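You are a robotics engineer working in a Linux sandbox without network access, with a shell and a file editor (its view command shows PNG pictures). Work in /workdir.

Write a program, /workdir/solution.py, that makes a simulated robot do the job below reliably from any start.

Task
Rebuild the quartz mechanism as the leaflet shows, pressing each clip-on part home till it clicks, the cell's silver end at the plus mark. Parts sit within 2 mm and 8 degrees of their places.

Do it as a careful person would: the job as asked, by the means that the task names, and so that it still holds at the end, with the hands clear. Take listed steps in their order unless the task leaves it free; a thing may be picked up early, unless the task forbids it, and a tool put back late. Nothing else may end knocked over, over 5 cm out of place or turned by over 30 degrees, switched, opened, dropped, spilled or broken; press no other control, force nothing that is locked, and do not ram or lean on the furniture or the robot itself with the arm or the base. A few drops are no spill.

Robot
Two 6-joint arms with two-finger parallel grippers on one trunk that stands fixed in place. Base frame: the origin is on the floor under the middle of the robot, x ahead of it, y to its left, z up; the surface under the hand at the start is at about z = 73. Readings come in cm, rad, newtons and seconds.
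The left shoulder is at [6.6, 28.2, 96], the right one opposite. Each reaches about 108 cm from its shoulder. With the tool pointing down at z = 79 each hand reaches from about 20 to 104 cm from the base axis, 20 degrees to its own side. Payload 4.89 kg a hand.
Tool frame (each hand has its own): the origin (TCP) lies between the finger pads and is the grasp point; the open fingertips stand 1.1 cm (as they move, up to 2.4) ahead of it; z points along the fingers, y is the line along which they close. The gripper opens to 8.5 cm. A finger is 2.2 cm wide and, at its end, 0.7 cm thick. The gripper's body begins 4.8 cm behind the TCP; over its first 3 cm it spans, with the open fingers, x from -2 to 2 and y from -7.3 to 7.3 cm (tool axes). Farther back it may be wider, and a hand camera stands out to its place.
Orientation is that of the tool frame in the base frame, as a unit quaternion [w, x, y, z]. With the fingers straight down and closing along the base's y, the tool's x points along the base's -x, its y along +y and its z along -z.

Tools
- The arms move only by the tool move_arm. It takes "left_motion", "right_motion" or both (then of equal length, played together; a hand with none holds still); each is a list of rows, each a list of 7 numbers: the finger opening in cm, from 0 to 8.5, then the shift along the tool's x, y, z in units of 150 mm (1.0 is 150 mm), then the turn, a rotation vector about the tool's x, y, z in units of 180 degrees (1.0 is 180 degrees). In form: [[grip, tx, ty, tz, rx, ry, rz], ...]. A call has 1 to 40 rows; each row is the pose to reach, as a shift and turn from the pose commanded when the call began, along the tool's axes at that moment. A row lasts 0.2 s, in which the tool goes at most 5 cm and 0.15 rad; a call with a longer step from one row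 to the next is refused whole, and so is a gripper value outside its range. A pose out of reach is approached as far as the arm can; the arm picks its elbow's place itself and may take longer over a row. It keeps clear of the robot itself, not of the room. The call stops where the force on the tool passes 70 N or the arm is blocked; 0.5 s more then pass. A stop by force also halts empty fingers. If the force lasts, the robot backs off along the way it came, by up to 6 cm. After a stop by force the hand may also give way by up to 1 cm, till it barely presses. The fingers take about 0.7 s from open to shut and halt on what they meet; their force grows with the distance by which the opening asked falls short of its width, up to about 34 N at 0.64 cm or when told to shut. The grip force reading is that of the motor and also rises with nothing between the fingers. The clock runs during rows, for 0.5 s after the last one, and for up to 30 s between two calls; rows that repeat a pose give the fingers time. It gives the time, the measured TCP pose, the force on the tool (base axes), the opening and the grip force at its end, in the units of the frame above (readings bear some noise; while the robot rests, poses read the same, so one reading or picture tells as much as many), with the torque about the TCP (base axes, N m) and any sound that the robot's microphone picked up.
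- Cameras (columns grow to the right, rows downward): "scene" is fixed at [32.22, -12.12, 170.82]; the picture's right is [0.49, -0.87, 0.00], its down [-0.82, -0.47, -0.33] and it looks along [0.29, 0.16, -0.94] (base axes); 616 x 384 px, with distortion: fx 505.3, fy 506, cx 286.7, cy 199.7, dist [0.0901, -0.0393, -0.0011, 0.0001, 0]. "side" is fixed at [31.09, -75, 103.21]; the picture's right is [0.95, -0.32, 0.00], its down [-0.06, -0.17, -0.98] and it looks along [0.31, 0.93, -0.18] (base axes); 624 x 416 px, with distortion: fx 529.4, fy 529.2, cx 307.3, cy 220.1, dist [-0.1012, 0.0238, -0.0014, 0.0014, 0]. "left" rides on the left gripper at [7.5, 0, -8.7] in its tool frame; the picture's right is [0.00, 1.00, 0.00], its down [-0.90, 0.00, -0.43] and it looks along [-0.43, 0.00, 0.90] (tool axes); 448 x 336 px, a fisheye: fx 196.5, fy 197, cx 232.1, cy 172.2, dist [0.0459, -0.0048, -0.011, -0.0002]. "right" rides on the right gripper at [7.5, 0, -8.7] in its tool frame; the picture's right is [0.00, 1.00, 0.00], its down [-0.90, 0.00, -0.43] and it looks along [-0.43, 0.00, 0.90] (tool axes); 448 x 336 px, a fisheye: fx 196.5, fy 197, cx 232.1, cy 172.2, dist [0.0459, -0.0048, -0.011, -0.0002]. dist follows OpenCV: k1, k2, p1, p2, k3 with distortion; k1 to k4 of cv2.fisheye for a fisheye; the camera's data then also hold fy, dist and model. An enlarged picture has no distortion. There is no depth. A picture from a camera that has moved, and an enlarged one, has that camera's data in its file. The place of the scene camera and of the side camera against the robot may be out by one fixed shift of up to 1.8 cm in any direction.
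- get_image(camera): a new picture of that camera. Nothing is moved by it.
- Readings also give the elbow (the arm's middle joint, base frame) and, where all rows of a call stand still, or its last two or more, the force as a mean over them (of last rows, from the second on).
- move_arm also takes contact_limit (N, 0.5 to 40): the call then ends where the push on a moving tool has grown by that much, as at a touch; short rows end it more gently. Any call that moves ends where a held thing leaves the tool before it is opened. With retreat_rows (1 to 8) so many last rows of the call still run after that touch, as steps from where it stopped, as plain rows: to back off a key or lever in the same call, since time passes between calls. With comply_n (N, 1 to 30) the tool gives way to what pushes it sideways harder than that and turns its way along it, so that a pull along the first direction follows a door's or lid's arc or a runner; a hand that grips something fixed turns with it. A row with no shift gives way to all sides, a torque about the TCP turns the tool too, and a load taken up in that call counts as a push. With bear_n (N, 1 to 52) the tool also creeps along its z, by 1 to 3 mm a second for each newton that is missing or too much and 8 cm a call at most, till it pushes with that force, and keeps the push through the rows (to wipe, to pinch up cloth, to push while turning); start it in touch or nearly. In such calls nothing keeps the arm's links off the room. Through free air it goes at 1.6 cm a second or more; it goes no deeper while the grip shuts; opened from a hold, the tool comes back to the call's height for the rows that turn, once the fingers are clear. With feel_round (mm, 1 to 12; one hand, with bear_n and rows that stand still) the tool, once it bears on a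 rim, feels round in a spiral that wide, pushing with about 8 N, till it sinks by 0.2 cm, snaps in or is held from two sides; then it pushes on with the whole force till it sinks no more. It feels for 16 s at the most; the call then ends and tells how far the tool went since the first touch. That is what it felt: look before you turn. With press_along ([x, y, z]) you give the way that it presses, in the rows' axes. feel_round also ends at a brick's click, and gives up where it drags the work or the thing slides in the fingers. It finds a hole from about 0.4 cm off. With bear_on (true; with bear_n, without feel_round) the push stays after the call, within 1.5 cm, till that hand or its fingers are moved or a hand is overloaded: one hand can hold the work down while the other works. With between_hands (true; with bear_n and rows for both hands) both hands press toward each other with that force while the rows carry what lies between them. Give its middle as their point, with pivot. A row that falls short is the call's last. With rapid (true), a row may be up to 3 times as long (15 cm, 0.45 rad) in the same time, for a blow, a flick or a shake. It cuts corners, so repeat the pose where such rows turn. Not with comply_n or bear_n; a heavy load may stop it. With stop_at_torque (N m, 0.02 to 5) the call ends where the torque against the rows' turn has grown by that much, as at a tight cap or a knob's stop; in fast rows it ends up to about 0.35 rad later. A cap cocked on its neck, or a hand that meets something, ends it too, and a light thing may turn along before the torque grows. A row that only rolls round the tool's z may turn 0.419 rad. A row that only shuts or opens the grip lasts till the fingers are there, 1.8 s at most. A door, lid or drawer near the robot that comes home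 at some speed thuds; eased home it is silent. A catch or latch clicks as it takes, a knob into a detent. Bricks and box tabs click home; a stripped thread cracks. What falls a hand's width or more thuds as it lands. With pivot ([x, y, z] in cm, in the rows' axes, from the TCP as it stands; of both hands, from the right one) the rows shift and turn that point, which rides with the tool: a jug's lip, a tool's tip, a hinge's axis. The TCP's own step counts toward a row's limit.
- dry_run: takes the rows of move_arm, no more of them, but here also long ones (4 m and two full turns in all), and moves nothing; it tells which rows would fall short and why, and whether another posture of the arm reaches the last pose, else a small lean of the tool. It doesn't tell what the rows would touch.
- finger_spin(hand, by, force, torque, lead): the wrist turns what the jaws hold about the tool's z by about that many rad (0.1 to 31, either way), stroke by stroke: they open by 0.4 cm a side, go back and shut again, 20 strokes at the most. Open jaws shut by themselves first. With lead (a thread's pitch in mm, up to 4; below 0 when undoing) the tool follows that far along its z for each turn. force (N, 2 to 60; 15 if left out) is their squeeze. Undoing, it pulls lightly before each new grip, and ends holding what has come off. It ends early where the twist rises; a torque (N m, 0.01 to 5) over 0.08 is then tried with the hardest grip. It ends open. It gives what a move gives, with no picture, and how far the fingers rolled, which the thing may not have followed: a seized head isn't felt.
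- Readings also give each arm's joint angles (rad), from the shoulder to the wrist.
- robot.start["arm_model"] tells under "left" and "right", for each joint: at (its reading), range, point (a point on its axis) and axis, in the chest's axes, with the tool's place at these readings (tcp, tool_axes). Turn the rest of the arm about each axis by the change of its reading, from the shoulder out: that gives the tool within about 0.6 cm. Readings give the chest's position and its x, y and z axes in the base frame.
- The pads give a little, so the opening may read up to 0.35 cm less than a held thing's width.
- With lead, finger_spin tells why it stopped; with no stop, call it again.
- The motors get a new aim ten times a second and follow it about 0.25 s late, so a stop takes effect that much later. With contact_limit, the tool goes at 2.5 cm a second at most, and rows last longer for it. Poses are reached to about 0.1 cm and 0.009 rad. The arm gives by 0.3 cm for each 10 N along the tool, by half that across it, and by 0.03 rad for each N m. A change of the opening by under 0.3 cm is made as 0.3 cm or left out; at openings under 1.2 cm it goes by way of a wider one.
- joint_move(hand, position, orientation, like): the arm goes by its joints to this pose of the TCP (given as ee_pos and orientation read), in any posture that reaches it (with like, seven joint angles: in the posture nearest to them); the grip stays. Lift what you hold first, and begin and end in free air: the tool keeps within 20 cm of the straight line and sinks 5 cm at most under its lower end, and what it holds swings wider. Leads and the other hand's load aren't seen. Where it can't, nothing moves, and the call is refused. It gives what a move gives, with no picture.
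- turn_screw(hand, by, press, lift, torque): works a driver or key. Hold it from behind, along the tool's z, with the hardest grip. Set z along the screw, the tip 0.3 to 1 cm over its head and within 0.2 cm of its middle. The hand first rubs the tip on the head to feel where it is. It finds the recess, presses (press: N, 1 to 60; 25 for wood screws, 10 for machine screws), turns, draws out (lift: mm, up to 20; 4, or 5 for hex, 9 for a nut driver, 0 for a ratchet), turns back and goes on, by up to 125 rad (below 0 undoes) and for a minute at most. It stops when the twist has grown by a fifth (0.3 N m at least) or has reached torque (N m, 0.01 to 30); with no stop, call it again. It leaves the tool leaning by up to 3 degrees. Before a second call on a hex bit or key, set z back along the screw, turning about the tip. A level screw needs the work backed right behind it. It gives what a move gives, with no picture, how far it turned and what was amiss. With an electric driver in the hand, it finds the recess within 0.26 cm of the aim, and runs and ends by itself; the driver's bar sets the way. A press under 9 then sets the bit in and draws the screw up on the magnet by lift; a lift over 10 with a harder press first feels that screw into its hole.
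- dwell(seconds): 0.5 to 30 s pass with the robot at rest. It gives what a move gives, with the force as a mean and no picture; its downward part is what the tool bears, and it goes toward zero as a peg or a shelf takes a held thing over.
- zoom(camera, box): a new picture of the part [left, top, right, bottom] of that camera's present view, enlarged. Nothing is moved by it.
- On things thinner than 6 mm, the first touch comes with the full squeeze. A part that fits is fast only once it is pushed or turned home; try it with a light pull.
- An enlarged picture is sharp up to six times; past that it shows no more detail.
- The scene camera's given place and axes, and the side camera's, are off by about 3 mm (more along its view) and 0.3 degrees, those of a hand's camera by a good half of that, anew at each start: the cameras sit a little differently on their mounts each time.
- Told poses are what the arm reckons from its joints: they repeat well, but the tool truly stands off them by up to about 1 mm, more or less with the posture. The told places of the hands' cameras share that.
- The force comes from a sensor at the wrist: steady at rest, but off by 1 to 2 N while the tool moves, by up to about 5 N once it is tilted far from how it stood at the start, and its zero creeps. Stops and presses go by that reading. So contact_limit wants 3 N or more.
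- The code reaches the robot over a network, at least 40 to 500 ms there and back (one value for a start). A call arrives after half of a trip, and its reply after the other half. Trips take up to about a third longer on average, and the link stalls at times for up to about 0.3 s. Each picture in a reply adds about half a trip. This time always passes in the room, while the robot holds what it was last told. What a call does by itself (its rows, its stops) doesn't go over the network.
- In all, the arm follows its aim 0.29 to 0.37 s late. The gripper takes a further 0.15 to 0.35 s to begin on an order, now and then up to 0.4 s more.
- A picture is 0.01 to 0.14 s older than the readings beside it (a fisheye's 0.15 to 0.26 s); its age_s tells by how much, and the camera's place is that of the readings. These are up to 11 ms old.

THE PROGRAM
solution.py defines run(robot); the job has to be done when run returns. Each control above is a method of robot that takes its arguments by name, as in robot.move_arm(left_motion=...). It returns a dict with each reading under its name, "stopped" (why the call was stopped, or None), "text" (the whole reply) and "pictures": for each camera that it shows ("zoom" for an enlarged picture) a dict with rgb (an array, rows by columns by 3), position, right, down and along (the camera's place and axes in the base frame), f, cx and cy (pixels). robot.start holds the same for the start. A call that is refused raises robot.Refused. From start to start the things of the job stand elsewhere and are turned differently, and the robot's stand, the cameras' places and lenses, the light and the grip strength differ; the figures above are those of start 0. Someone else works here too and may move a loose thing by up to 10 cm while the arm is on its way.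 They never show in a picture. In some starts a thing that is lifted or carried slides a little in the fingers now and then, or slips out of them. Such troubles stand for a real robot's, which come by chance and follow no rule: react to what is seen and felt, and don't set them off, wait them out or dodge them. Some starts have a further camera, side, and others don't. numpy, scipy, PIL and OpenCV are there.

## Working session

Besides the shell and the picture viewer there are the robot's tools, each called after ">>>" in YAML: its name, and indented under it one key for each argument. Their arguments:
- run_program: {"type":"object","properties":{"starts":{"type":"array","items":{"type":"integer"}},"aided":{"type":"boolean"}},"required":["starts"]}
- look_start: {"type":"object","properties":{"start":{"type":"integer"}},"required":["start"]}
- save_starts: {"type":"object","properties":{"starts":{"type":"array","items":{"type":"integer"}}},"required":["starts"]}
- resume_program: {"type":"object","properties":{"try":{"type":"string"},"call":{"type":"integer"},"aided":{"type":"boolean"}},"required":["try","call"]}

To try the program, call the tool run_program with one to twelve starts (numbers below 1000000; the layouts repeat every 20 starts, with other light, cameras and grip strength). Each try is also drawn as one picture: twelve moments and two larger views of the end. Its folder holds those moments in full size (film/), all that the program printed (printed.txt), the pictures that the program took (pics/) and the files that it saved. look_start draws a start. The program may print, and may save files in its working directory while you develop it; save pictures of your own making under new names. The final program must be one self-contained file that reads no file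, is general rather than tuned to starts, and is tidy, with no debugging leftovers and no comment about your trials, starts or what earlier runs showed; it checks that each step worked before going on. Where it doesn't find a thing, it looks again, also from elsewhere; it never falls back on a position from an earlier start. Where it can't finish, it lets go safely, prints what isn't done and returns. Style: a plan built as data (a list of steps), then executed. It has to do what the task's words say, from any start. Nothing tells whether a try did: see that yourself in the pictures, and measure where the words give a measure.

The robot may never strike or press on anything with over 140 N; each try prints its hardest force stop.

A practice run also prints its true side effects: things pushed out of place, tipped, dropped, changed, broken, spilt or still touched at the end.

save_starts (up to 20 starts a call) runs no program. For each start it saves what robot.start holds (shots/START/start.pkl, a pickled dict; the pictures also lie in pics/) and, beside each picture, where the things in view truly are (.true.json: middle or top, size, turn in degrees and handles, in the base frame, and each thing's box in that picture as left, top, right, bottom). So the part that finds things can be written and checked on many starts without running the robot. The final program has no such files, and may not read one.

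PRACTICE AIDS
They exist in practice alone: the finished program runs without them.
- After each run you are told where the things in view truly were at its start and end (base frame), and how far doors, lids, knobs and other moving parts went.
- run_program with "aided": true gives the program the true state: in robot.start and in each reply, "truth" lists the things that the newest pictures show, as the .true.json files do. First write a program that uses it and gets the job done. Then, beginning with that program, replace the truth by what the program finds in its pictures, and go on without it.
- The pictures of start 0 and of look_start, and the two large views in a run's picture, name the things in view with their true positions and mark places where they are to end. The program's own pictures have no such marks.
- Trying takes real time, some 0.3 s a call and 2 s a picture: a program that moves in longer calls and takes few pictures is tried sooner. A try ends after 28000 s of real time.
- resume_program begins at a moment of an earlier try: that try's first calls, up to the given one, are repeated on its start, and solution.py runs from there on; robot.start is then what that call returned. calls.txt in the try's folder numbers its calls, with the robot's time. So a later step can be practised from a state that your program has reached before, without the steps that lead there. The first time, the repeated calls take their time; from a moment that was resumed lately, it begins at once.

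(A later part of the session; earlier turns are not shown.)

>>> run_program:
  starts: [90,91,92,93,94,95,96,97,98,99,115,135]

```text
start 90: the program ran to its end; ended at 692 s after 426 calls; force stops 0; side effects: none; picture: runs/057_start90/film.png
truly, at the start (base frame, cm): stator plate middle [76.6, -26.4, 75.0], turned -87.0 degrees; copper coil middle [69.7, -16.6, 75.5], turned -87.0 degrees; rotor middle [78.7, -9.0, 73.9], turned -161.0 degrees; white gear middle [68.9, -10.9, 73.8], turned -148.0 degrees; yellow gear middle [77.2, 13.7, 73.7], turned -130.0 degrees; blue gear middle [58.3, 25.1, 75.5], turned -61.0 degrees; red gear middle [63.6, 15.4, 75.4], turned -61.0 degrees; green gear middle [56.1, 17.5, 75.4], turned -61.0 degrees; circuit card middle [69.7, -21.8, 74.9], turned -87.0 degrees; bridge plate middle [75.7, -18.7, 75.0], turned -87.0 degrees; smoky cover middle [51.9, -19.0, 74.1], turned -84.0 degrees; setting wheel middle [59.9, -10.5, 73.6], turned -144.0 degrees; hanger plate middle [76.5, -31.5, 75.0], turned -87.0 degrees; red cell middle [55.2, -30.6, 73.7], turned 131.0 degrees; parts board middle [71.1, -24.4, 73.9], turned -87.0 degrees; tool case middle [76.0, -52.0, 74.6], turned -90.0 degrees
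truly, at the end (base frame, cm): stator plate middle [67.6, 1.0, 74.6], turned -90.0 degrees; copper coil middle [67.6, 1.7, 75.2], turned -90.0 degrees; rotor middle [66.5, 0.5, 75.4], turned -117.0 degrees; white gear middle [67.7, -0.5, 75.6], turned 78.0 degrees; yellow gear middle [66.7, -1.9, 75.7], turned -80.0 degrees; blue gear middle [67.8, -3.1, 75.8], turned -23.0 degrees; red gear middle [66.4, -4.5, 75.9], turned -23.0 degrees; green gear middle [68.7, -5.1, 75.9], turned -121.0 degrees; circuit card middle [69.5, -1.5, 75.5], turned -90.0 degrees; bridge plate middle [67.0, -2.8, 76.6], turned -90.0 degrees; gold contact middle [72.4, -4.8, 75.4], turned -90.0 degrees; silver contact middle [72.4, 0.5, 75.4], turned -90.0 degrees; smoky cover middle [67.2, -2.2, 76.0], turned -90.0 degrees; setting wheel middle [68.7, -5.1, 77.7], turned -163.0 degrees; hanger plate middle [75.4, -2.2, 74.6], turned -90.0 degrees; red cell middle [72.4, -2.2, 75.8], turned -90.0 degrees
The mechanism is rebuilt.
sim time 691.9 cpu 41

start 91: the program ran to its end; ended at 771 s after 432 calls; force stops 0; side effects: none; picture: runs/057_start91/film.png
truly, at the start (base frame, cm): stator plate middle [58.4, -20.4, 75.0], turned -84.0 degrees; copper coil middle [50.9, -11.0, 75.5], turned -84.0 degrees; rotor middle [51.1, 37.9, 73.9], turned 31.0 degrees; white gear middle [62.4, 7.4, 73.8], turned 96.0 degrees; yellow gear middle [38.1, 11.7, 73.7], turned 144.0 degrees; blue gear middle [44.1, 32.0, 75.5], turned -65.0 degrees; red gear middle [48.7, 22.1, 75.4], turned -65.0 degrees; green gear middle [41.3, 24.7, 75.4], turned -65.0 degrees; circuit card middle [51.2, -16.2, 74.9], turned -84.0 degrees; bridge plate middle [57.0, -12.7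, 75.0], turned -84.0 degrees; gold contact middle [52.1, -21.8, 74.9], turned -84.0 degrees; silver contact middle [52.6, -26.0, 74.9], turned -84.0 degrees; smoky cover middle [64.2, 29.8, 74.1], turned -106.0 degrees; setting wheel middle [42.9, -0.9, 73.6], turned 70.0 degrees; hanger plate middle [58.6, -25.4, 75.0], turned -84.0 degrees; red cell middle [34.9, -19.0, 73.7], turned -19.0 degrees
truly, at the end (base frame, cm): stator plate middle [52.5, 5.9, 74.6], turned -90.0 degrees; copper coil middle [52.5, 6.7, 75.2], turned -90.0 degrees; white gear middle [52.7, 4.5, 75.6], turned 75.0 degrees; yellow gear middle [51.7, 3.0, 75.7], turned -160.0 degrees; blue gear middle [52.8, 1.8, 75.8], turned -35.0 degrees; red gear middle [51.4, 0.5, 75.9], turned -28.0 degrees; green gear middle [53.7, -0.1, 75.9], turned -127.0 degrees; circuit card middle [54.5, 3.5, 75.5], turned -90.0 degrees; bridge plate middle [52.0, 2.2, 76.6], turned -90.0 degrees; gold contact middle [57.4, 0.1, 75.4], turned -90.0 degrees; silver contact middle [57.4, 5.4, 75.4], turned -90.0 degrees; smoky cover middle [52.2, 2.8, 76.0], turned -90.0 degrees; setting wheel middle [53.7, -0.1, 77.7], turned 39.0 degrees; hanger plate middle [60.4, 2.8, 74.6], turned -90.0 degrees; red cell middle [57.4, 2.8, 75.8], turned -90.0 degrees; tool case middle [61.0, -47.0, 74.6], turned -90.0 degrees
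The mechanism is rebuilt.
sim time 771.4 cpu 41

start 92: the program ran to its end; ended at 725 s after 435 calls; force stops 0; side effects: none; picture: runs/057_start92/film.png
truly, at the start (base frame, cm): stator plate middle [68.0, -21.5, 75.0], turned -83.0 degrees; copper coil middle [60.4, -12.2, 75.5], turned -83.0 degrees; rotor middle [59.9, 38.3, 73.9], turned 68.0 degrees; white gear middle [46.0, 13.7, 73.8], turned 24.0 degrees; yellow gear middle [55.3, 35.5, 73.7], turned -117.0 degrees; blue gear middle [62.0, 24.9, 75.5], turned -97.0 degrees; red gear middle [60.8, 13.9, 75.4], turned -97.0 degrees; green gear middle [55.8, 20.1, 75.4], turned -97.0 degrees; circuit card middle [60.8, -17.4, 74.9], turned -83.0 degrees; bridge plate middle [66.6, -13.9, 75.0], turned -83.0 degrees; gold contact middle [61.7, -23.0, 74.9], turned -83.0 degrees; silver contact middle [62.2, -27.2, 74.9], turned -83.0 degrees; smoky cover middle [45.1, -14.2, 74.1], turned 64.0 degrees; setting wheel middle [79.8, -21.3, 73.6], turned 111.0 degrees; hanger plate middle [68.2, -26.6, 75.0], turned -83.0 degrees; red cell middle [53.8, -11.2, 74.7], turned -119.0 degrees
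truly, at the end (base frame, cm): stator plate middle [62.6, 6.0, 74.6], turned -90.0 degrees; copper coil middle [62.6, 6.7, 75.2], turned -90.0 degrees; rotor middle [61.5, 5.5, 75.4], turned 114.0 degrees; white gear middle [62.7, 4.4, 75.6], turned -60.0 degrees; yellow gear middle [61.7, 3.0, 75.7], turned -85.0 degrees; blue gear middle [62.7, 1.8, 75.8], turned -58.0 degrees; red gear middle [61.4, 0.5, 75.9], turned -68.0 degrees; green gear middle [63.6, -0.1, 75.9], turned -150.0 degrees; circuit card middle [64.5, 3.5, 75.5], turned -90.0 degrees; bridge plate middle [62.0, 2.2, 76.6], turned -91.0 degrees; gold contact middle [67.4, 0.1, 75.4], turned -91.0 degrees; silver contact middle [67.4, 5.4, 75.4], turned -90.0 degrees; smoky cover middle [62.2, 2.8, 76.0], turned -90.0 degrees; setting wheel middle [63.7, -0.1, 77.7], turned 101.0 degrees; hanger plate middle [70.4, 2.8, 74.6], turned -90.0 degrees; red cell middle [67.4, 2.8, 75.8], turned -90.0 degrees
The mechanism is rebuilt.
sim time 725.4 cpu 41

start 93: the program ran to its end; ended at 846 s after 434 calls; force stops 0; side effects: none; picture: runs/057_start93/film.png
truly, at the start (base frame, cm): stator plate middle [73.4, -17.2, 75.0], turned -97.0 degrees; copper coil middle [68.2, -6.4, 75.5], turned -97.0 degrees; rotor middle [64.7, 17.7, 73.9], turned -140.0 degrees; white gear middle [57.4, 40.2, 73.8], turned 138.0 degrees; yellow gear middle [51.8, 16.9, 73.7], turned -142.0 degrees; blue gear middle [74.6, 35.7, 75.5], turned -105.0 degrees; red gear middle [71.7, 25.1, 75.4], turned -105.0 degrees; green gear middle [67.7, 31.9, 75.4], turned -105.0 degrees; circuit card middle [67.4, -11.5, 74.9], turned -97.0 degrees; bridge plate middle [73.8, -9.5, 75.0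], turned -97.0 degrees; gold contact middle [66.9, -17.1, 74.9], turned -97.0 degrees; silver contact middle [66.4, -21.4, 74.9], turned -97.0 degrees; smoky cover middle [49.9, -18.8, 74.1], turned -62.0 degrees; setting wheel middle [56.8, 12.6, 73.6], turned 17.0 degrees; hanger plate middle [72.4, -22.2, 75.0], turned -97.0 degrees; red cell middle [67.1, -0.7, 73.7], turned -177.0 degrees
truly, at the end (base frame, cm): stator plate middle [67.6, 10.9, 74.6], turned -90.0 degrees; copper coil middle [67.6, 11.6, 75.2], turned -89.0 degrees; rotor middle [66.6, 10.4, 75.4], turned -81.0 degrees; white gear middle [67.8, 9.4, 75.6], turned 90.0 degrees; yellow gear middle [66.8, 8.0, 75.7], turned -86.0 degrees; blue gear middle [67.9, 6.8, 75.8], turned -77.0 degrees; red gear middle [66.6, 5.4, 75.9], turned -77.0 degrees; green gear middle [68.8, 4.8, 75.9], turned -180.0 degrees; circuit card middle [69.6, 8.4, 75.5], turned -90.0 degrees; bridge plate middle [67.0, 7.1, 76.6], turned -90.0 degrees; gold contact middle [72.4, 5.1, 75.4], turned -90.0 degrees; silver contact middle [72.4, 10.4, 75.4], turned -90.0 degrees; smoky cover middle [67.3, 7.7, 76.0], turned -90.0 degrees; setting wheel middle [68.8, 4.8, 77.7], turned 37.0 degrees; hanger plate middle [75.5, 7.7, 74.6], turned -90.0 degrees; red cell middle [72.4, 7.7, 75.8], turned -90.0 degrees
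The mechanism is rebuilt.
sim time 846.2 cpu 42

start 94: the program ran to its end; ended at 925 s after 513 calls; force stops 0; side effects: none; picture: runs/057_start94/film.png
truly, at the start (base frame, cm): stator plate middle [61.3, -13.2, 75.0], turned -91.0 degrees; copper coil middle [55.1, -2.9, 75.5], turned -91.0 degrees; rotor middle [66.3, 34.2, 73.9], turned 71.0 degrees; white gear middle [45.8, 35.8, 73.8], turned 18.0 degrees; yellow gear middle [69.7, 24.2, 73.7], turned 25.0 degrees; blue gear middle [58.7, 39.5, 75.5], turned -95.0 degrees; red gear middle [57.7, 28.6, 75.4], turned -95.0 degrees; green gear middle [52.6, 34.6, 75.4], turned -95.0 degrees; circuit card middle [54.8, -8.1, 74.9], turned -91.0 degrees; bridge plate middle [61.0, -5.5, 75.0], turned -91.0 degrees; gold contact middle [54.9, -13.8, 74.9], turned -91.0 degrees; silver contact middle [54.8, -18.0, 74.9], turned -91.0 degrees; smoky cover middle [41.4, 7.9, 74.1], turned 142.0 degrees; setting wheel middle [50.4, 7.3, 73.6], turned -151.0 degrees; hanger plate middle [60.9, -18.3, 75.0], turned -91.0 degrees; red cell middle [40.7, -7.3, 73.7], turned -11.0 degrees
truly, at the end (base frame, cm): stator plate middle [57.5, 15.9, 74.6], turned -89.0 degrees; copper coil middle [57.5, 16.7, 75.2], turned -90.0 degrees; rotor middle [56.5, 15.4, 75.4], turned 107.0 degrees; white gear middle [57.7, 14.4, 75.6], turned -31.0 degrees; yellow gear middle [56.7, 13.0, 75.7], turned 62.0 degrees; blue gear middle [57.8, 11.8, 75.8], turned -4.0 degrees; red gear middle [56.5, 10.4, 75.9], turned -65.0 degrees; green gear middle [58.7, 9.8, 75.9], turned 93.0 degrees; circuit card middle [59.5, 13.4, 75.5], turned -90.0 degrees; bridge plate middle [57.0, 12.1, 76.6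], turned -90.0 degrees; gold contact middle [62.4, 10.1, 75.4], turned -90.0 degrees; silver contact middle [62.4, 15.4, 75.4], turned -91.0 degrees; smoky cover middle [57.2, 12.7, 76.0], turned -90.0 degrees; setting wheel middle [58.7, 9.8, 77.7], turned -131.0 degrees; hanger plate middle [65.4, 12.7, 74.6], turned -90.0 degrees; red cell middle [62.4, 12.7, 75.8], turned -90.0 degrees
examine (blue gear): stopped in row 4 (left hand): the held thing left the tool; the commanded pose is now the measured one
examine (blue gear): stopped in row 9 (left hand): the held thing left the tool; the commanded pose is now the measured one
line_up (green gear): stopped in row 8 (left hand): the held thing left the tool; the commanded pose is now the measured one
The mechanism is rebuilt.
sim time 924.7 cpu 97

start 95: the program ran to its end; ended at 755 s after 467 calls; force stops 0; side effects: none; picture: runs/057_start95/film.png
truly, at the start (base frame, cm): stator plate middle [60.1, -20.8, 75.0], turned -88.0 degrees; copper coil middle [53.3, -10.9, 75.5], turned -88.0 degrees; rotor middle [41.8, -1.7, 73.9], turned 161.0 degrees; white gear middle [36.3, 4.7, 75.7], turned -86.0 degrees; yellow gear middle [37.2, 28.8, 73.7], turned 81.0 degrees; blue gear middle [58.5, 28.0, 75.5], turned -116.0 degrees; red gear middle [53.7, 18.1, 75.4], turned -116.0 degrees; green gear middle [51.1, 25.5, 75.4], turned -116.0 degrees; circuit card middle [53.3, -16.1, 74.9], turned -88.0 degrees; bridge plate middle [59.4, -13.1, 75.0], turned -88.0 degrees; gold contact middle [53.7, -21.7, 74.9], turned -88.0 degrees; silver contact middle [53.8, -26.0, 74.9], turned -88.0 degrees; smoky cover middle [39.6, 9.1, 74.1], turned 97.0 degrees; setting wheel middle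 [51.3, -31.9, 73.6], turned 78.0 degrees; hanger plate middle [59.9, -25.9, 75.0], turned -88.0 degrees; red cell middle [49.0, -23.8, 74.7], turned 59.0 degrees
truly, at the end (base frame, cm): stator plate middle [52.5, 5.9, 74.6], turned -90.0 degrees; copper coil middle [52.5, 6.6, 75.2], turned -90.0 degrees; rotor middle [51.5, 5.4, 75.4], turned 155.0 degrees; white gear middle [52.7, 4.4, 75.6], turned -129.0 degrees; yellow gear middle [51.7, 3.0, 75.7], turned 117.0 degrees; blue gear middle [52.8, 1.7, 75.8], turned -99.0 degrees; red gear middle [51.5, 0.4, 75.9], turned -80.0 degrees; green gear middle [53.7, -0.2, 75.9], turned 177.0 degrees; circuit card middle [54.5, 3.4, 75.5], turned -90.0 degrees; bridge plate middle [52.0, 2.1, 76.6], turned -90.0 degrees; gold contact middle [57.4, 0.1, 75.4], turned -90.0 degrees; silver contact middle [57.4, 5.4, 75.4], turned -91.0 degrees; smoky cover middle [52.2, 2.7, 76.0], turned -90.0 degrees; setting wheel middle [53.7, -0.2, 77.7], turned 78.0 degrees; hanger plate middle [60.4, 2.7, 74.6], turned -90.0 degrees; red cell middle [57.4, 2.7, 75.8], turned -90.0 degrees
take (white gear): the white gear is caught on the cover
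The mechanism is rebuilt.
sim time 755.4 cpu 49

start 96: the program ran to its end; ended at 697 s after 439 calls; force stops 0; side effects: none; picture: runs/057_start96/film.png
truly, at the start (base frame, cm): stator plate middle [76.8, -18.3, 75.0], turned -95.0 degrees; copper coil middle [71.4, -7.6, 75.5], turned -95.0 degrees; rotor middle [59.4, 31.2, 73.9], turned -110.0 degrees; white gear middle [60.0, 8.0, 73.8], turned 77.0 degrees; yellow gear middle [53.0, 21.0, 73.7], turned -143.0 degrees; blue gear middle [81.9, 28.6, 75.5], turned -76.0 degrees; red gear middle [84.6, 17.9, 75.4], turned -76.0 degrees; green gear middle [77.9, 21.8, 75.4], turned -76.0 degrees; circuit card middle [70.7, -12.8, 74.9], turned -95.0 degrees; bridge plate middle [77.1, -10.6, 75.0], turned -95.0 degrees; gold contact middle [70.4, -18.4, 74.9], turned -95.0 degrees; silver contact middle [70.0, -22.6, 74.9], turned -95.0 degrees; smoky cover middle [63.2, 20.7, 74.1], turned 74.0 degrees; setting wheel middle [88.3, -22.9, 73.6], turned 113.0 degrees; hanger plate middle [76.0, -23.3, 75.0], turned -95.0 degrees; red cell middle [57.4, -5.0, 73.7], turned 176.0 degrees
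truly, at the end (base frame, cm): stator plate middle [72.6, 5.9, 74.6], turned -90.0 degrees; copper coil middle [72.5, 6.7, 75.2], turned -90.0 degrees; rotor middle [71.5, 5.5, 75.4], turned -75.0 degrees; white gear middle [72.7, 4.5, 75.6], turned 60.0 degrees; yellow gear middle [71.7, 3.1, 75.7], turned -90.0 degrees; blue gear middle [72.8, 1.8, 75.8], turned -43.0 degrees; red gear middle [71.4, 0.5, 75.9], turned -36.0 degrees; green gear middle [73.7, -0.1, 75.9], turned -138.0 degrees; circuit card middle [74.5, 3.5, 75.5], turned -90.0 degrees; bridge plate middle [72.0, 2.2, 76.6], turned -90.0 degrees; gold contact middle [77.4, 0.1, 75.4], turned -90.0 degrees; silver contact middle [77.4, 5.4, 75.4], turned -90.0 degrees; smoky cover middle [72.2, 2.8, 76.0], turned -90.0 degrees; setting wheel middle [73.7, -0.1, 77.7], turned 113.0 degrees; hanger plate middle [80.4, 2.8, 74.6], turned -90.0 degrees; red cell middle [77.4, 2.8, 75.8], turned -90.0 degrees
The mechanism is rebuilt.
sim time 697.1 cpu 41

start 97: the program ran to its end; ended at 792 s after 458 calls; force stops 0; side effects: none; picture: runs/057_start97/film.png
truly, at the start (base frame, cm): stator plate middle [56.0, -30.6, 75.0], turned -90.0 degrees; copper coil middle [49.6, -20.4, 75.5], turned -90.0 degrees; rotor middle [32.8, -3.9, 73.9], turned -74.0 degrees; white gear middle [61.3, 14.0, 73.8], turned 153.0 degrees; yellow gear middle [38.9, 21.5, 73.7], turned 131.0 degrees; blue gear middle [46.6, 14.6, 75.5], turned -90.0 degrees; red gear middle [46.6, 3.6, 75.4], turned -90.0 degrees; green gear middle [41.0, 9.1, 75.4], turned -90.0 degrees; circuit card middle [49.4, -25.6, 74.9], turned -90.0 degrees; bridge plate middle [55.6, -22.9, 75.0], turned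 -90.0 degrees; gold contact middle [49.6, -31.3, 74.9], turned -90.0 degrees; silver contact middle [49.6, -35.6, 74.9], turned -90.0 degrees; smoky cover middle [38.2, -8.7, 74.1], turned -120.0 degrees; setting wheel middle [61.2, -20.2, 73.6], turned -121.0 degrees; hanger plate middle [55.7, -35.6, 75.0], turned -90.0 degrees; red cell middle [36.0, -26.9, 73.7], turned 28.0 degrees
truly, at the end (base frame, cm): stator plate middle [52.5, -4.1, 74.6], turned -90.0 degrees; copper coil middle [52.5, -3.3, 75.2], turned -90.0 degrees; rotor middle [51.5, -4.5, 75.4], turned -70.0 degrees; white gear middle [52.7, -5.5, 75.6], turned 120.0 degrees; yellow gear middle [51.7, -7.0, 75.7], turned -180.0 degrees; blue gear middle [52.8, -8.2, 75.8], turned -38.0 degrees; red gear middle [51.5, -9.5, 75.9], turned -98.0 degrees; green gear middle [53.7, -10.1, 75.9], turned 162.0 degrees; circuit card middle [54.5, -6.5, 75.5], turned -90.0 degrees; bridge plate middle [52.0, -7.8, 76.6], turned -90.0 degrees; gold contact middle [57.4, -9.9, 75.4], turned -90.0 degrees; silver contact middle [57.4, -4.6, 75.4], turned -90.0 degrees; smoky cover middle [52.2, -7.2, 76.0], turned -90.0 degrees; setting wheel middle [53.7, -10.1, 77.7], turned -131.0 degrees; hanger plate middle [60.4, -7.2, 74.6], turned -90.0 degrees; red cell middle [57.4, -7.2, 75.8], turned -90.0 degrees
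The mechanism is rebuilt.
sim time 791.4 cpu 50

start 98: the program ran to its end; ended at 736 s after 437 calls; force stops 0; side effects: none; picture: runs/057_start98/film.png
truly, at the start (base frame, cm): stator plate middle [72.9, -22.8, 75.0], turned -88.0 degrees; copper coil middle [66.1, -12.8, 75.5], turned -88.0 degrees; rotor middle [81.9, -4.4, 73.9], turned -144.0 degrees; white gear middle [57.2, 16.1, 73.8], turned 23.0 degrees; yellow gear middle [79.7, 15.2, 73.7], turned 143.0 degrees; blue gear middle [75.6, 33.3, 75.5], turned -92.0 degrees; red gear middle [75.2, 22.3, 75.4], turned -92.0 degrees; green gear middle [69.8, 28.0, 75.4], turned -92.0 degrees; circuit card middle [66.1, -18.0, 74.9], turned -88.0 degrees; bridge plate middle [72.1, -15.1, 75.0], turned -88.0 degrees; gold contact middle [66.5, -23.7, 74.9], turned -88.0 degrees; silver contact middle [66.6, -27.9, 74.9], turned -88.0 degrees; smoky cover middle [58.3, 1.9, 74.1], turned -129.0 degrees; setting wheel middle [83.6, -17.3, 73.6], turned 155.0 degrees; hanger plate middle [72.7, -27.8, 75.0], turned -88.0 degrees; red cell middle [54.4, -10.6, 73.7], turned 54.0 degrees
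truly, at the end (base frame, cm): stator plate middle [72.5, 5.9, 74.6], turned -90.0 degrees; copper coil middle [72.5, 6.6, 75.2], turned -90.0 degrees; white gear middle [72.7, 4.5, 75.6], turned -60.0 degrees; yellow gear middle [71.7, 3.0, 75.7], turned -171.0 degrees; blue gear middle [72.8, 1.8, 75.8], turned -63.0 degrees; red gear middle [71.4, 0.5, 75.9], turned -51.0 degrees; green gear middle [73.7, -0.1, 75.9], turned -163.0 degrees; circuit card middle [74.5, 3.5, 75.5], turned -90.0 degrees; bridge plate middle [72.0, 2.2, 76.6], turned -90.0 degrees; gold contact middle [77.4, 0.1, 75.4], turned -90.0 degrees; silver contact middle [77.4, 5.4, 75.4], turned -90.0 degrees; smoky cover middle [72.2, 2.8, 76.0], turned -90.0 degrees; setting wheel middle [73.7, -0.1, 77.7], turned 149.0 degrees; hanger plate middle [80.4, 2.8, 74.6], turned -90.0 degrees; red cell middle [77.4, 2.8, 75.8], turned -90.0 degrees; dust blower middle [67.1, -64.0, 77.4], turned -90.0 degrees
The mechanism is rebuilt.
sim time 736.3 cpu 42

start 99: the program ran to its end; ended at 2098 s after 1313 calls; force stops 0; side effects: none; picture: runs/057_start99/film.png
truly, at the start (base frame, cm): stator plate middle [60.6, -17.2, 75.0], turned -101.0 degrees; copper coil middle [56.3, -6.0, 75.5], turned -101.0 degrees; rotor middle [37.6, 18.5, 73.9], turned 31.0 degrees; white gear middle [65.0, 37.7, 73.8], turned 148.0 degrees; yellow gear middle [47.0, 29.4, 73.7], turned -86.0 degrees; blue gear middle [68.3, 30.0, 75.5], turned -103.0 degrees; red gear middle [65.9, 19.3, 75.4], turned -103.0 degrees; green gear middle [61.7, 25.9, 75.4], turned -103.0 degrees; circuit card middle [55.0, -11.1, 74.9], turned -101.0 degrees; bridge plate middle [61.6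, -9.5, 75.0], turned -101.0 degrees; gold contact middle [54.1, -16.6, 74.9], turned -101.0 degrees; silver contact middle [53.3, -20.8, 74.9], turned -101.0 degrees; smoky cover middle [44.2, 17.6, 74.1], turned 101.0 degrees; setting wheel middle [38.6, -2.7, 73.6], turned 2.0 degrees; hanger plate middle [59.2, -22.1, 75.0], turned -101.0 degrees; red cell middle [46.5, -18.3, 74.7], turned 109.0 degrees
truly, at the end (base frame, cm): stator plate middle [57.6, 10.9, 74.6], turned -90.0 degrees; copper coil middle [57.5, 11.6, 75.2], turned -90.0 degrees; rotor middle [56.5, 10.4, 75.4], turned 102.0 degrees; white gear middle [57.7, 9.5, 75.6], turned 98.0 degrees; yellow gear middle [56.7, 8.0, 75.7], turned 177.0 degrees; blue gear middle [57.8, 6.7, 75.8], turned -78.0 degrees; red gear middle [56.4, 5.4, 75.9], turned -63.0 degrees; green gear middle [58.7, 4.9, 75.9], turned -176.0 degrees; circuit card middle [59.5, 8.4, 75.5], turned -90.0 degrees; bridge plate middle [57.0, 7.1, 76.6], turned -90.0 degrees; gold contact middle [62.4, 5.1, 75.4], turned -90.0 degrees; silver contact middle [62.4, 10.4, 75.4], turned -90.0 degrees; smoky cover middle [57.2, 7.7, 76.0], turned -90.0 degrees; setting wheel middle [58.7, 4.8, 77.7], turned 42.0 degrees; hanger plate middle [65.4, 7.7, 74.6], turned -90.0 degrees; red cell middle [8.5, -19.8, 5.3], turned 12.0 degrees
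take (yellow gear): the yellow gear is not in the fingers
examine (silver contact): stopped in row 5 (right hand): the held thing left the tool; the commanded pose is now the measured one
examine (red cell): stopped in row 6 (left hand): the held thing left the tool; the commanded pose is now the measured one
take (red cell): the red cell is not to be found
take (red cell): not found: red cell
take (red cell): not found: red cell
take (red cell): not found: red cell
take (red cell): not found: red cell
take (red cell): not found: red cell
take (red cell): not found: red cell
take (red cell): not found: red cell
take (red cell): not found: red cell
take (red cell): not found: red cell
take (red cell): not found: red cell
take (red cell): not found: red cell
take (red cell): not found: red cell
Not fitted: red cell
sim time 2098.3 cpu 440

start 115: the program ran to its end; ended at 763 s after 462 calls; force stops 0; side effects: none; picture: runs/057_start115/film.png
truly, at the start (base frame, cm): stator plate middle [60.1, -20.8, 75.0], turned -88.0 degrees; copper coil middle [53.3, -10.9, 75.5], turned -88.0 degrees; rotor middle [41.8, -1.7, 73.9], turned 161.0 degrees; white gear middle [36.3, 4.7, 75.7], turned -86.0 degrees; yellow gear middle [37.2, 28.8, 73.7], turned 81.0 degrees; blue gear middle [58.5, 28.0, 75.5], turned -116.0 degrees; red gear middle [53.7, 18.1, 75.4], turned -116.0 degrees; green gear middle [51.1, 25.5, 75.4], turned -116.0 degrees; circuit card middle [53.3, -16.1, 74.9], turned -88.0 degrees; bridge plate middle [59.3, -13.1, 75.0], turned -88.0 degrees; gold contact middle [53.7, -21.7, 74.9], turned -88.0 degrees; silver contact middle [53.8, -26.0, 74.9], turned -88.0 degrees; smoky cover middle [39.6, 9.1, 74.1],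 turned 97.0 degrees; setting wheel middle [51.3, -32.0, 73.6], turned 78.0 degrees; hanger plate middle [59.9, -25.9, 75.0], turned -88.0 degrees; red cell middle [49.0, -23.8, 74.7], turned 59.0 degrees
truly, at the end (base frame, cm): stator plate middle [52.5, 5.9, 74.6], turned -89.0 degrees; copper coil middle [52.5, 6.7, 75.2], turned -90.0 degrees; rotor middle [51.5, 5.4, 75.4], turned 162.0 degrees; white gear middle [52.7, 4.4, 75.6], turned -108.0 degrees; yellow gear middle [51.7, 3.0, 75.7], turned 120.0 degrees; blue gear middle [52.8, 1.7, 75.8], turned -88.0 degrees; red gear middle [51.5, 0.4, 75.9], turned -79.0 degrees; green gear middle [53.7, -0.2, 75.9], turned 176.0 degrees; circuit card middle [54.5, 3.4, 75.5], turned -90.0 degrees; bridge plate middle [52.0, 2.1, 76.6], turned -90.0 degrees; gold contact middle [57.4, 0.1, 75.4], turned -90.0 degrees; silver contact middle [57.4, 5.4, 75.4], turned -90.0 degrees; smoky cover middle [52.2, 2.7, 76.0], turned -90.0 degrees; setting wheel middle [53.7, -0.2, 77.7], turned 118.0 degrees; hanger plate middle [60.4, 2.7, 74.6], turned -90.0 degrees; red cell middle [57.4, 2.7, 75.8], turned -90.0 degrees
take (white gear): the white gear is caught on the cover
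The mechanism is rebuilt.
sim time 763.3 cpu 50

start 135: the program ran to its end; ended at 901 s after 540 calls; force stops 1, the hardest at 70 N; side effects: none; picture: runs/057_start135/film.png
truly, at the start (base frame, cm): stator plate middle [60.1, -20.8, 75.0], turned -88.0 degrees; copper coil middle [53.3, -10.9, 75.5], turned -88.0 degrees; rotor middle [41.8, -1.7, 73.9], turned 161.0 degrees; white gear middle [36.3, 4.7, 75.7], turned -86.0 degrees; yellow gear middle [37.2, 28.8, 73.7], turned 81.0 degrees; blue gear middle [58.5, 28.0, 75.5], turned -116.0 degrees; red gear middle [53.7, 18.1, 75.4], turned -116.0 degrees; green gear middle [51.1, 25.5, 75.4], turned -116.0 degrees; circuit card middle [53.3, -16.1, 74.9], turned -88.0 degrees; bridge plate middle [59.4, -13.1, 75.0], turned -88.0 degrees; gold contact middle [53.7, -21.7, 74.9], turned -88.0 degrees; silver contact middle [53.8, -26.0, 74.9], turned -88.0 degrees; smoky cover middle [39.6, 9.1, 74.1], turned 97.0 degrees; setting wheel middle [51.3, -31.9, 73.6], turned 78.0 degrees; hanger plate middle [59.9, -25.9, 75.0], turned -88.0 degrees; red cell middle [49.0, -23.8, 74.7], turned 59.0 degrees
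truly, at the end (base frame, cm): stator plate middle [52.6, 5.9, 74.6], turned -90.0 degrees; copper coil middle [52.6, 6.6, 75.2], turned -89.0 degrees; rotor middle [51.6, 5.4, 75.4], turned 165.0 degrees; white gear middle [52.8, 4.4, 75.6], turned 48.0 degrees; yellow gear middle [51.8, 3.0, 75.7], turned 120.0 degrees; blue gear middle [52.9, 1.7, 75.8], turned -85.0 degrees; red gear middle [51.5, 0.5, 75.9], turned 63.0 degrees; green gear middle [53.8, -0.2, 75.9], turned 180.0 degrees; circuit card middle [54.6, 3.4, 75.5], turned -90.0 degrees; bridge plate middle [52.0, 2.1, 76.6], turned -90.0 degrees; gold contact middle [57.4, 0.1, 75.4], turned -90.0 degrees; silver contact middle [57.4, 5.4, 75.4], turned -91.0 degrees; smoky cover middle [52.3, 2.7, 76.0], turned -90.0 degrees; setting wheel middle [53.8, -0.2, 77.7], turned 118.0 degrees; hanger plate middle [60.5, 2.7, 74.6], turned -90.0 degrees; red cell middle [57.4, 2.7, 75.8], turned -91.0 degrees
take (white gear): the white gear is caught on the cover
take (white gear): the right arm fell short
recover (white gear): the right arm fell short
examine (red gear): stopped in row 6 (left hand): the held thing left the tool; the commanded pose is now the measured one
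examine (red gear): stopped in row 5 (right hand): the force on the tool passed its limit at 70 N (the readings are from after the stop) (hand on the other arm); the commanded pose is now the measured one
take (bridge plate): the right arm fell short
take (smoky cover): stopped in row 3 (right hand): the held thing left the tool; the commanded pose is now the measured one
The mechanism is rebuilt.
sim time 901.0 cpu 91
```

```bash
cd /workdir; cp -r src src_057; L=runs/057_start135/log.txt; awk '/^== take white gear/{n++} n>=2' $L | grep -E '^ c|^==|!!!!|GRASP|LOCATE|LIKELIEST white' | cut -c1-190 | sed -n '1,34p'; echo ...; awk '/^== take red gear/{n++} n>=1' $L | grep -E '^ c|^==|!!!!|GRASP|LOCATE' | cut -c1-170 | sed -n '8,48p'
```

```text
== take white gear c137 t220 rss 326 real 278
 c138 t224 r n13 g0.97  -> [41.87, -41.99, 102.98] gap 0.99 F [0.1, -0.5, -0.3] 
 c139 t227 r n13 g8.50  -> [49.39, -16.0, 109.01] gap 8.49 F [0.2, -0.01, -0.16] 
 c144 t230 r n10 g8.50  -> [74.9, -16.01, 109.0] gap 8.49 F [0.01, -0.21, 0.02] 
 c149 t233 r n10 g8.50  -> [41.99, -42.06, 109.09] gap 8.49 F [-0.3, -1.0, -0.1] 
 c150 t236 l n11 g8.50  -> [49.51, 23.96, 109.06] gap 8.49 F [-0.26, -0.5, -0.41] 
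 c155 t239 l n10 g8.50  -> [74.97, 24.05, 108.96] gap 8.49 F [-0.17, 0.52, -0.08] 
 c160 t242 l n9 g8.50  -> [42.0, 41.97, 108.95] gap 8.49 F [0.5, -0.8, 0.1] 
   LIKELIEST white gear 0.66 [32.3  4.7 73. ]
 c161 t253 l n13 g8.50  -> [43.17, 3.74, 109.08] gap 8.49 F [-0.28, -0.69, -0.34] 
 c163 t256 l n11 g3.00  -> [32.26, 4.66, 80.67] gap 3.0 F [-0.04, 0.04, -1.12] 
   GRASP white gear merit 3.31 w 0.56 op 1.46 usual True grounded False light False at [32.42  4.61 75.98] head 177 pitch -0 roll 0 lay 0.50 0s
 c165 t258 l n1 g1.46  -> [32.36, 4.65, 80.65] gap 1.47 F [0.0, -0.5, -1.2] 
 c166 t260 l n8 g1.46 con4.0 -> [32.41, 4.63, 77.27] gap 1.47 F [-0.8, -0.3, -0.1] 
 c167 t262 l n3 g1.46  -> [32.41, 4.62, 77.27] gap 1.47 F [-0.95, -0.19, -0.06] 
 c168 t263 l n3 g1.46 con4.0 -> [32.4, 4.63, 76.05] gap 1.47 F [-0.3, 0.3, -0.4] 
 c169 t265 l n2 g0.00  -> [32.42, 4.62, 75.99] gap 0.57 F [-0.04, 0.64, -0.76] 
 c170 t267 r n10 g0.00  -> [38.1, -5.01, 92.89] gap 0.0 F [-0.5, -0.5, 0.6] 
 c171 t270 r n8 g0.00  -> [38.22, 3.02, 79.24] gap 0.0 F [0.6, -24.1, 15.0] 
!!!! take (white gear): the right arm fell short
== recover white gear c171 t270 
 c172 t271 r n5 g0.00  -> [38.1, -4.99, 92.16] gap 0.0 F [-0.3, -0.5, 0.0] 
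!!!! recover (white gear): the right arm fell short
== take white gear c172 t271 rss 329 real 325
 c173 t275 l n13 g8.50  -> [43.2, 3.8, 109.02] gap 8.52 F [-0.58, 0.32, -0.55] 
 c175 t278 l n11 g8.50  -> [32.45, 4.64, 82.82] gap 8.52 F [-0.09, 0.96, -0.4] 
 c177 t281 l n12 g8.50  -> [32.44, 4.66, 82.8] gap 8.52 F [-0.48, -0.3, -0.79] 
 c179 t284 l n12 g8.50  -> [32.4, 4.59, 82.84] gap 8.52 F [-0.47, -0.19, -0.11] 
   LOCATE white gear pics [176, 178, 180] around [32.4  4.6 73.6] sup 0.93 share 0.02 at [32.43  4.57 73.66] tilt 0 TRUE None 8s
   GRASP white gear merit 3.31 w 0.56 op 1.46 usual True grounded False light False at [32.39  4.57 76.02] head -5 pitch 0 roll 0 lay 0.50 0s
   GRASP push white gear 48 (0, array([-0.8, -3.1,  0. ])) 1s
 c181 t298 l n20 g0.00  -> [32.39, 5.95, 83.39] gap 0.0 F [-0.6, 0.7, -0.8] 
 c182 t301 l n12 g0.00  -> [32.43, 6.8, 81.03] gap 0.0 F [-0.4, 0.4, -0.4] 
 c183 t304 l n11 g0.00 con4.0 -> [32.42, 6.79, 76.48] gap 0.0 F [-0.2, 0.1, -0.2] 
...
 c291 t488 l n2 g1.56  -> [53.71, 18.1, 77.61] gap 1.56 F [0.0, 0.0, 0.0] 
 c292 t489 l n2 g0.00  -> [53.71, 18.11, 77.61] gap 0.51 F [-0.49, -0.07, -0.18] 
 c293 t491 l n3 g0.00  -> [53.68, 18.1, 80.13] gap 0.51 F [-0.7, 0.3, -1.5] 
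== examine red gear c293 t491 
 c294 t492 l n19 g0.00  -> [50.07, 13.02, 83.36] gap 0.0 F [-0.7, 0.6, -1.0] stopped in row 6 (left hand): the held thing left the tool
!!!! examine (red gear): stopped in row 6 (left hand): the held thing left the tool; the commanded pose is now the measured one
== recover red gear c294 t492 
 c295 t494 l n2 g0.65  -> [50.06, 13.0, 83.38] gap 0.6 F [-0.49, 0.96, -1.22] 
 c296 t495 l n4 g0.65  -> [50.05, 13.02, 84.39] gap 0.6 F [-1.0, 0.3, -0.5] 
== take red gear c296 t495 rss 329 real 529
 c297 t498 l n10 g8.50  -> [53.89, 10.41, 108.98] gap 8.52 F [-1.42, 0.01, -0.29] 
 c299 t501 l n11 g8.50  -> [52.04, 15.47, 82.77] gap 8.52 F [-0.31, 0.58, -0.12] 
 c301 t504 l n12 g8.50  -> [52.04, 15.47, 82.78] gap 8.52 F [-0.14, 0.11, -1.29] 
 c303 t507 l n12 g8.50  -> [52.04, 15.46, 82.83] gap 8.52 F [-0.33, 0.4, -0.48] 
   LOCATE red gear pics [300, 302, 304] around [52.  15.5 74.2] sup 0.88 share 0.67 at [52.64 16.43 74.34] tilt 0 TRUE None 8s
   GRASP red gear merit 3.12 w 0.56 op 1.46 usual True grounded False light False at [52.6  16.42 76.79] head 22 pitch 0 roll -0 lay 0.50 0s
 c305 t520 l n21 g1.46  -> [52.53, 16.22, 83.39] gap 1.44 F [-0.8, 0.5, -0.8] 
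 c306 t522 l n7 g1.46  -> [52.65, 16.44, 80.61] gap 1.44 F [-0.6, 0.2, -0.8] 
 c307 t523 l n1 g1.46  -> [52.64, 16.44, 80.62] gap 1.44 F [-0.77, 0.16, -0.89] 
 c308 t525 l n6 g1.46 con4.0 -> [52.65, 16.43, 78.13] gap 1.44 F [-0.9, 0.7, -1.2] 
 c309 t526 l n3 g1.46  -> [52.65, 16.43, 78.13] gap 1.44 F [-0.95, 0.55, -0.9] 
 c310 t528 l n3 g1.46 con4.0 -> [52.64, 16.43, 76.79] gap 1.44 F [-0.3, -0.1, -0.6] 
 c311 t529 l n2 g0.00  -> [52.63, 16.43, 76.8] gap 0.57 F [-0.22, -0.25, -0.79] 
 c312 t530 l n3 g0.00  -> [52.63, 16.45, 79.3] gap 0.57 F [-1.0, 0.7, -1.3] 
== examine red gear c312 t530 
 c313 t536 l n22 g0.00  -> [40.96, -0.11, 83.41] gap 0.57 F [0.0, 0.7, -0.6] 
 c314 t537 l n7 g0.00  -> [39.18, -2.25, 83.05] gap 0.57 F [0.6, 8.7, -1.1] stops so far: 1, the hardest at 70 N | stopped in row 5 (right hand): the force on the tool pa
!!!! examine (red gear): stopped in row 5 (right hand): the force on the tool passed its limit at 70 N (the readings are from after the stop) (hand on the other arm); the
== recover red gear c314 t537 
 c315 t539 l n4 g0.00  -> [39.06, -2.23, 84.22] gap 0.57 F [-1.2, 4.2, -2.9] stops so far: 1, the hardest at 70 N
== take red gear c315 t539 rss 329 real 565
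== examine red gear c315 t539 
 c316 t541 l n5 g0.00  -> [38.71, -2.9, 83.74] gap 0.57 F [4.66, 33.18, 3.62] stops so far: 1, the hardest at 70 N
== line_up red gear c317 t541 
 c318 t545 l n12 g0.00  -> [51.63, 0.48, 79.57] gap 0.57 F [-0.62, 0.09, -1.18] stops so far: 1, the hardest at 70 N
 c321 t547 l n3 g0.00  -> [51.59, 0.53, 79.28] gap 0.57 F [-0.64, 0.02, -0.9] stops so far: 1, the hardest at 70 N
== insert red gear c321 t547 
 c322 t549 l n7 g0.00  -> [51.59, 0.55, 78.55] gap 0.57 F [-0.8, 0.5, -0.5] stops so far: 1, the hardest at 70 N
 c323 t550 l n2 g0.00  -> [51.61, 0.52, 78.35] gap 0.57 F [-0.3, -0.1, -0.4] stops so far: 1, the hardest at 70 N
== release red gear c323 t550 
 c324 t552 l n2 g0.97  -> [51.6, 0.51, 78.35] gap 0.99 F [-0.66, -0.11, -0.58] stops so far: 1, the hardest at 70 N
```

```bash
cd /workdir && L=runs/057_start99/log.txt; awk '/^== take red cell/{n++} n>=1' $L | grep -E '^ c|^==|!!!!|GRASP|LOCATE|PLACES|fit' | cut -c1-190 | sed -n '1,34p'
```

```text
== take red cell c467 t990 rss 325 real 997
 c468 t994 l n12 g8.50  -> [52.58, -5.27, 109.02] gap 8.52 F [0.41, 0.88, -0.52] 
 c470 t998 l n13 g3.00  -> [46.3, -18.28, 80.61] gap 3.0 F [0.94, 0.46, -0.51] 
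   fit1488 red cell measure pic[471] sup 0.78 at [ 46.47  -18.253  73.987] yaw 109.0 d [ 0.01 -0.01 -0.01] r [-0. -1. -1.]
   fit1489 red cell measure pic[471] sup 0.29 at [ 46.646 -18.709  73.002] yaw 110.1 d [0.02 0.01 0.  ] r [-0.   0.3  0.1]
   fit1490 red cell measure pic[471] sup 0.49 at [ 46.57  -18.569  73.538] yaw 109.4 d [-0.02  0.01 -0.02] r [-0.  -0.3 -0.6]
 c472 t1000 l n1 g2.44  -> [46.5, -18.28, 80.58] gap 2.41 F [1.0, 0.8, -0.4] 
 c473 t1002 l n6 g2.44 con4.0 -> [46.5, -18.29, 77.91] gap 2.41 F [0.5, 0.9, -0.2] 
 c474 t1003 l n3 g2.44  -> [46.51, -18.29, 77.91] gap 2.41 F [0.69, 0.86, -0.18] 
 c475 t1005 l n3 g2.44 con4.0 -> [46.52, -18.3, 76.66] gap 2.41 F [0.7, 0.7, -0.5] 
 c476 t1006 l n2 g0.00  -> [46.52, -18.3, 76.66] gap 1.4 F [0.69, 0.81, -0.5] 
 c477 t1008 l n3 g0.00  -> [46.52, -18.3, 79.23] gap 1.4 F [0.7, 0.9, -1.0] 
== examine red cell c477 t1008 
 c478 t1010 l n22 g0.00  -> [46.87, -13.54, 83.49] gap 0.0 F [1.0, 0.4, -0.9] stopped in row 6 (left hand): the held thing left the tool
!!!! examine (red cell): stopped in row 6 (left hand): the held thing left the tool; the commanded pose is now the measured one
== recover red cell c478 t1010 
 c479 t1012 l n2 g0.65  -> [46.88, -13.53, 83.49] gap 0.6 F [0.89, 0.42, -0.55] heard: thud
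 c480 t1013 l n4 g0.65  -> [46.9, -13.54, 84.48] gap 0.6 F [0.7, 0.9, -1.1] 
== take red cell c480 t1013 rss 325 real 1008
 c481 t1016 l n11 g8.50  -> [52.63, -5.29, 108.98] gap 8.52 F [0.45, 0.58, -0.44] 
   PLACES pic 482 [[48.7, -19.7], [30.5, -11.0], [45.2, -16.2], [50.7, -24.1]] near [ 46.8 -13.5  81.5]
 c483 t1020 l n11 g8.50  -> [48.68, -19.65, 82.81] gap 8.52 F [0.78, 0.6, -0.25] 
 c485 t1023 l n12 g8.50  -> [48.66, -19.66, 82.76] gap 8.52 F [1.06, 0.87, -0.14] 
 c487 t1027 l n12 g8.50  -> [48.65, -19.65, 82.8] gap 8.52 F [0.99, 0.72, -0.13] 
   LOCATE red cell pics [484, 486, 488] around [ 48.7 -19.7  74.2] sup 0.43 share 0.46 at [ 47.82 -21.65  73.74] tilt 145 TRUE None 14s
 c489 t1046 l n18 g8.50  -> [30.52, -11.0, 82.71] gap 8.52 F [1.14, 0.78, -0.08] 
 c491 t1049 l n12 g8.50  -> [30.51, -10.98, 82.79] gap 8.52 F [0.98, 0.53, -0.29] 
 c493 t1053 l n12 g8.50  -> [30.58, -10.93, 82.75] gap 8.52 F [1.26, 0.82, -0.2] 
   LOCATE red cell pics [490, 492, 494] around [ 30.5 -11.   74.2] sup 0.18 share 0.18 at [ 30.77 -10.21  77.36] tilt 76 TRUE None 14s
 c495 t1072 l n18 g8.50  -> [46.47, -18.16, 82.78] gap 8.52 F [0.95, 0.49, -0.15] 
 c497 t1075 l n12 g8.50  -> [46.47, -18.2, 82.83] gap 8.52 F [1.09, 0.76, -0.08] 
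 c499 t1079 l n12 g8.50  -> [46.47, -18.21, 82.82] gap 8.52 F [1.1, 0.54, -0.37] 
   LOCATE red cell pics [496, 498, 500] around [ 46.5 -18.2  74.7] sup 0.45 share 0.29 at [ 46.53 -19.74  73.25] tilt 149 TRUE None 14s
 c501 t1097 l n18 g8.50  -> [45.25, -16.18, 82.8] gap 8.52 F [1.39, 0.62, -0.08] 
```

```bash
cd /workdir && grep -l -E "red cell\): (stopped|the red cell is not in)" runs/0[2-5]*/printed.txt | tr '\n' ' '; echo; for f in runs/051*/log.txt runs/05[0234]*/log.txt runs/04[0-9]*/log.txt; do grep -A3 -E "PLACES" $f | grep -E "PLACES|LOCATE red cell" | grep -B1 "LOCATE red cell" | head -2 | sed -E 's/pics \[[^]]*\]//; s/PLACES pic [0-9]+ \[\[.*\]\] //' | tr '\n' ' ' | cut -c1-170 | grep . ; done | head -20; cat runs/0[2-5]*/printed.txt | grep -E "left the tool|is not in the fingers" | sed -E 's/.*\(([a-z]+ [a-z]+|rotor)\): .*/\1/' | sort | uniq -c | sort -rn
```

```text
runs/057_start99/printed.txt 
     24 right hand
     21 left hand
      2 gold contact
      1 yellow gear
      1 setting wheel
```

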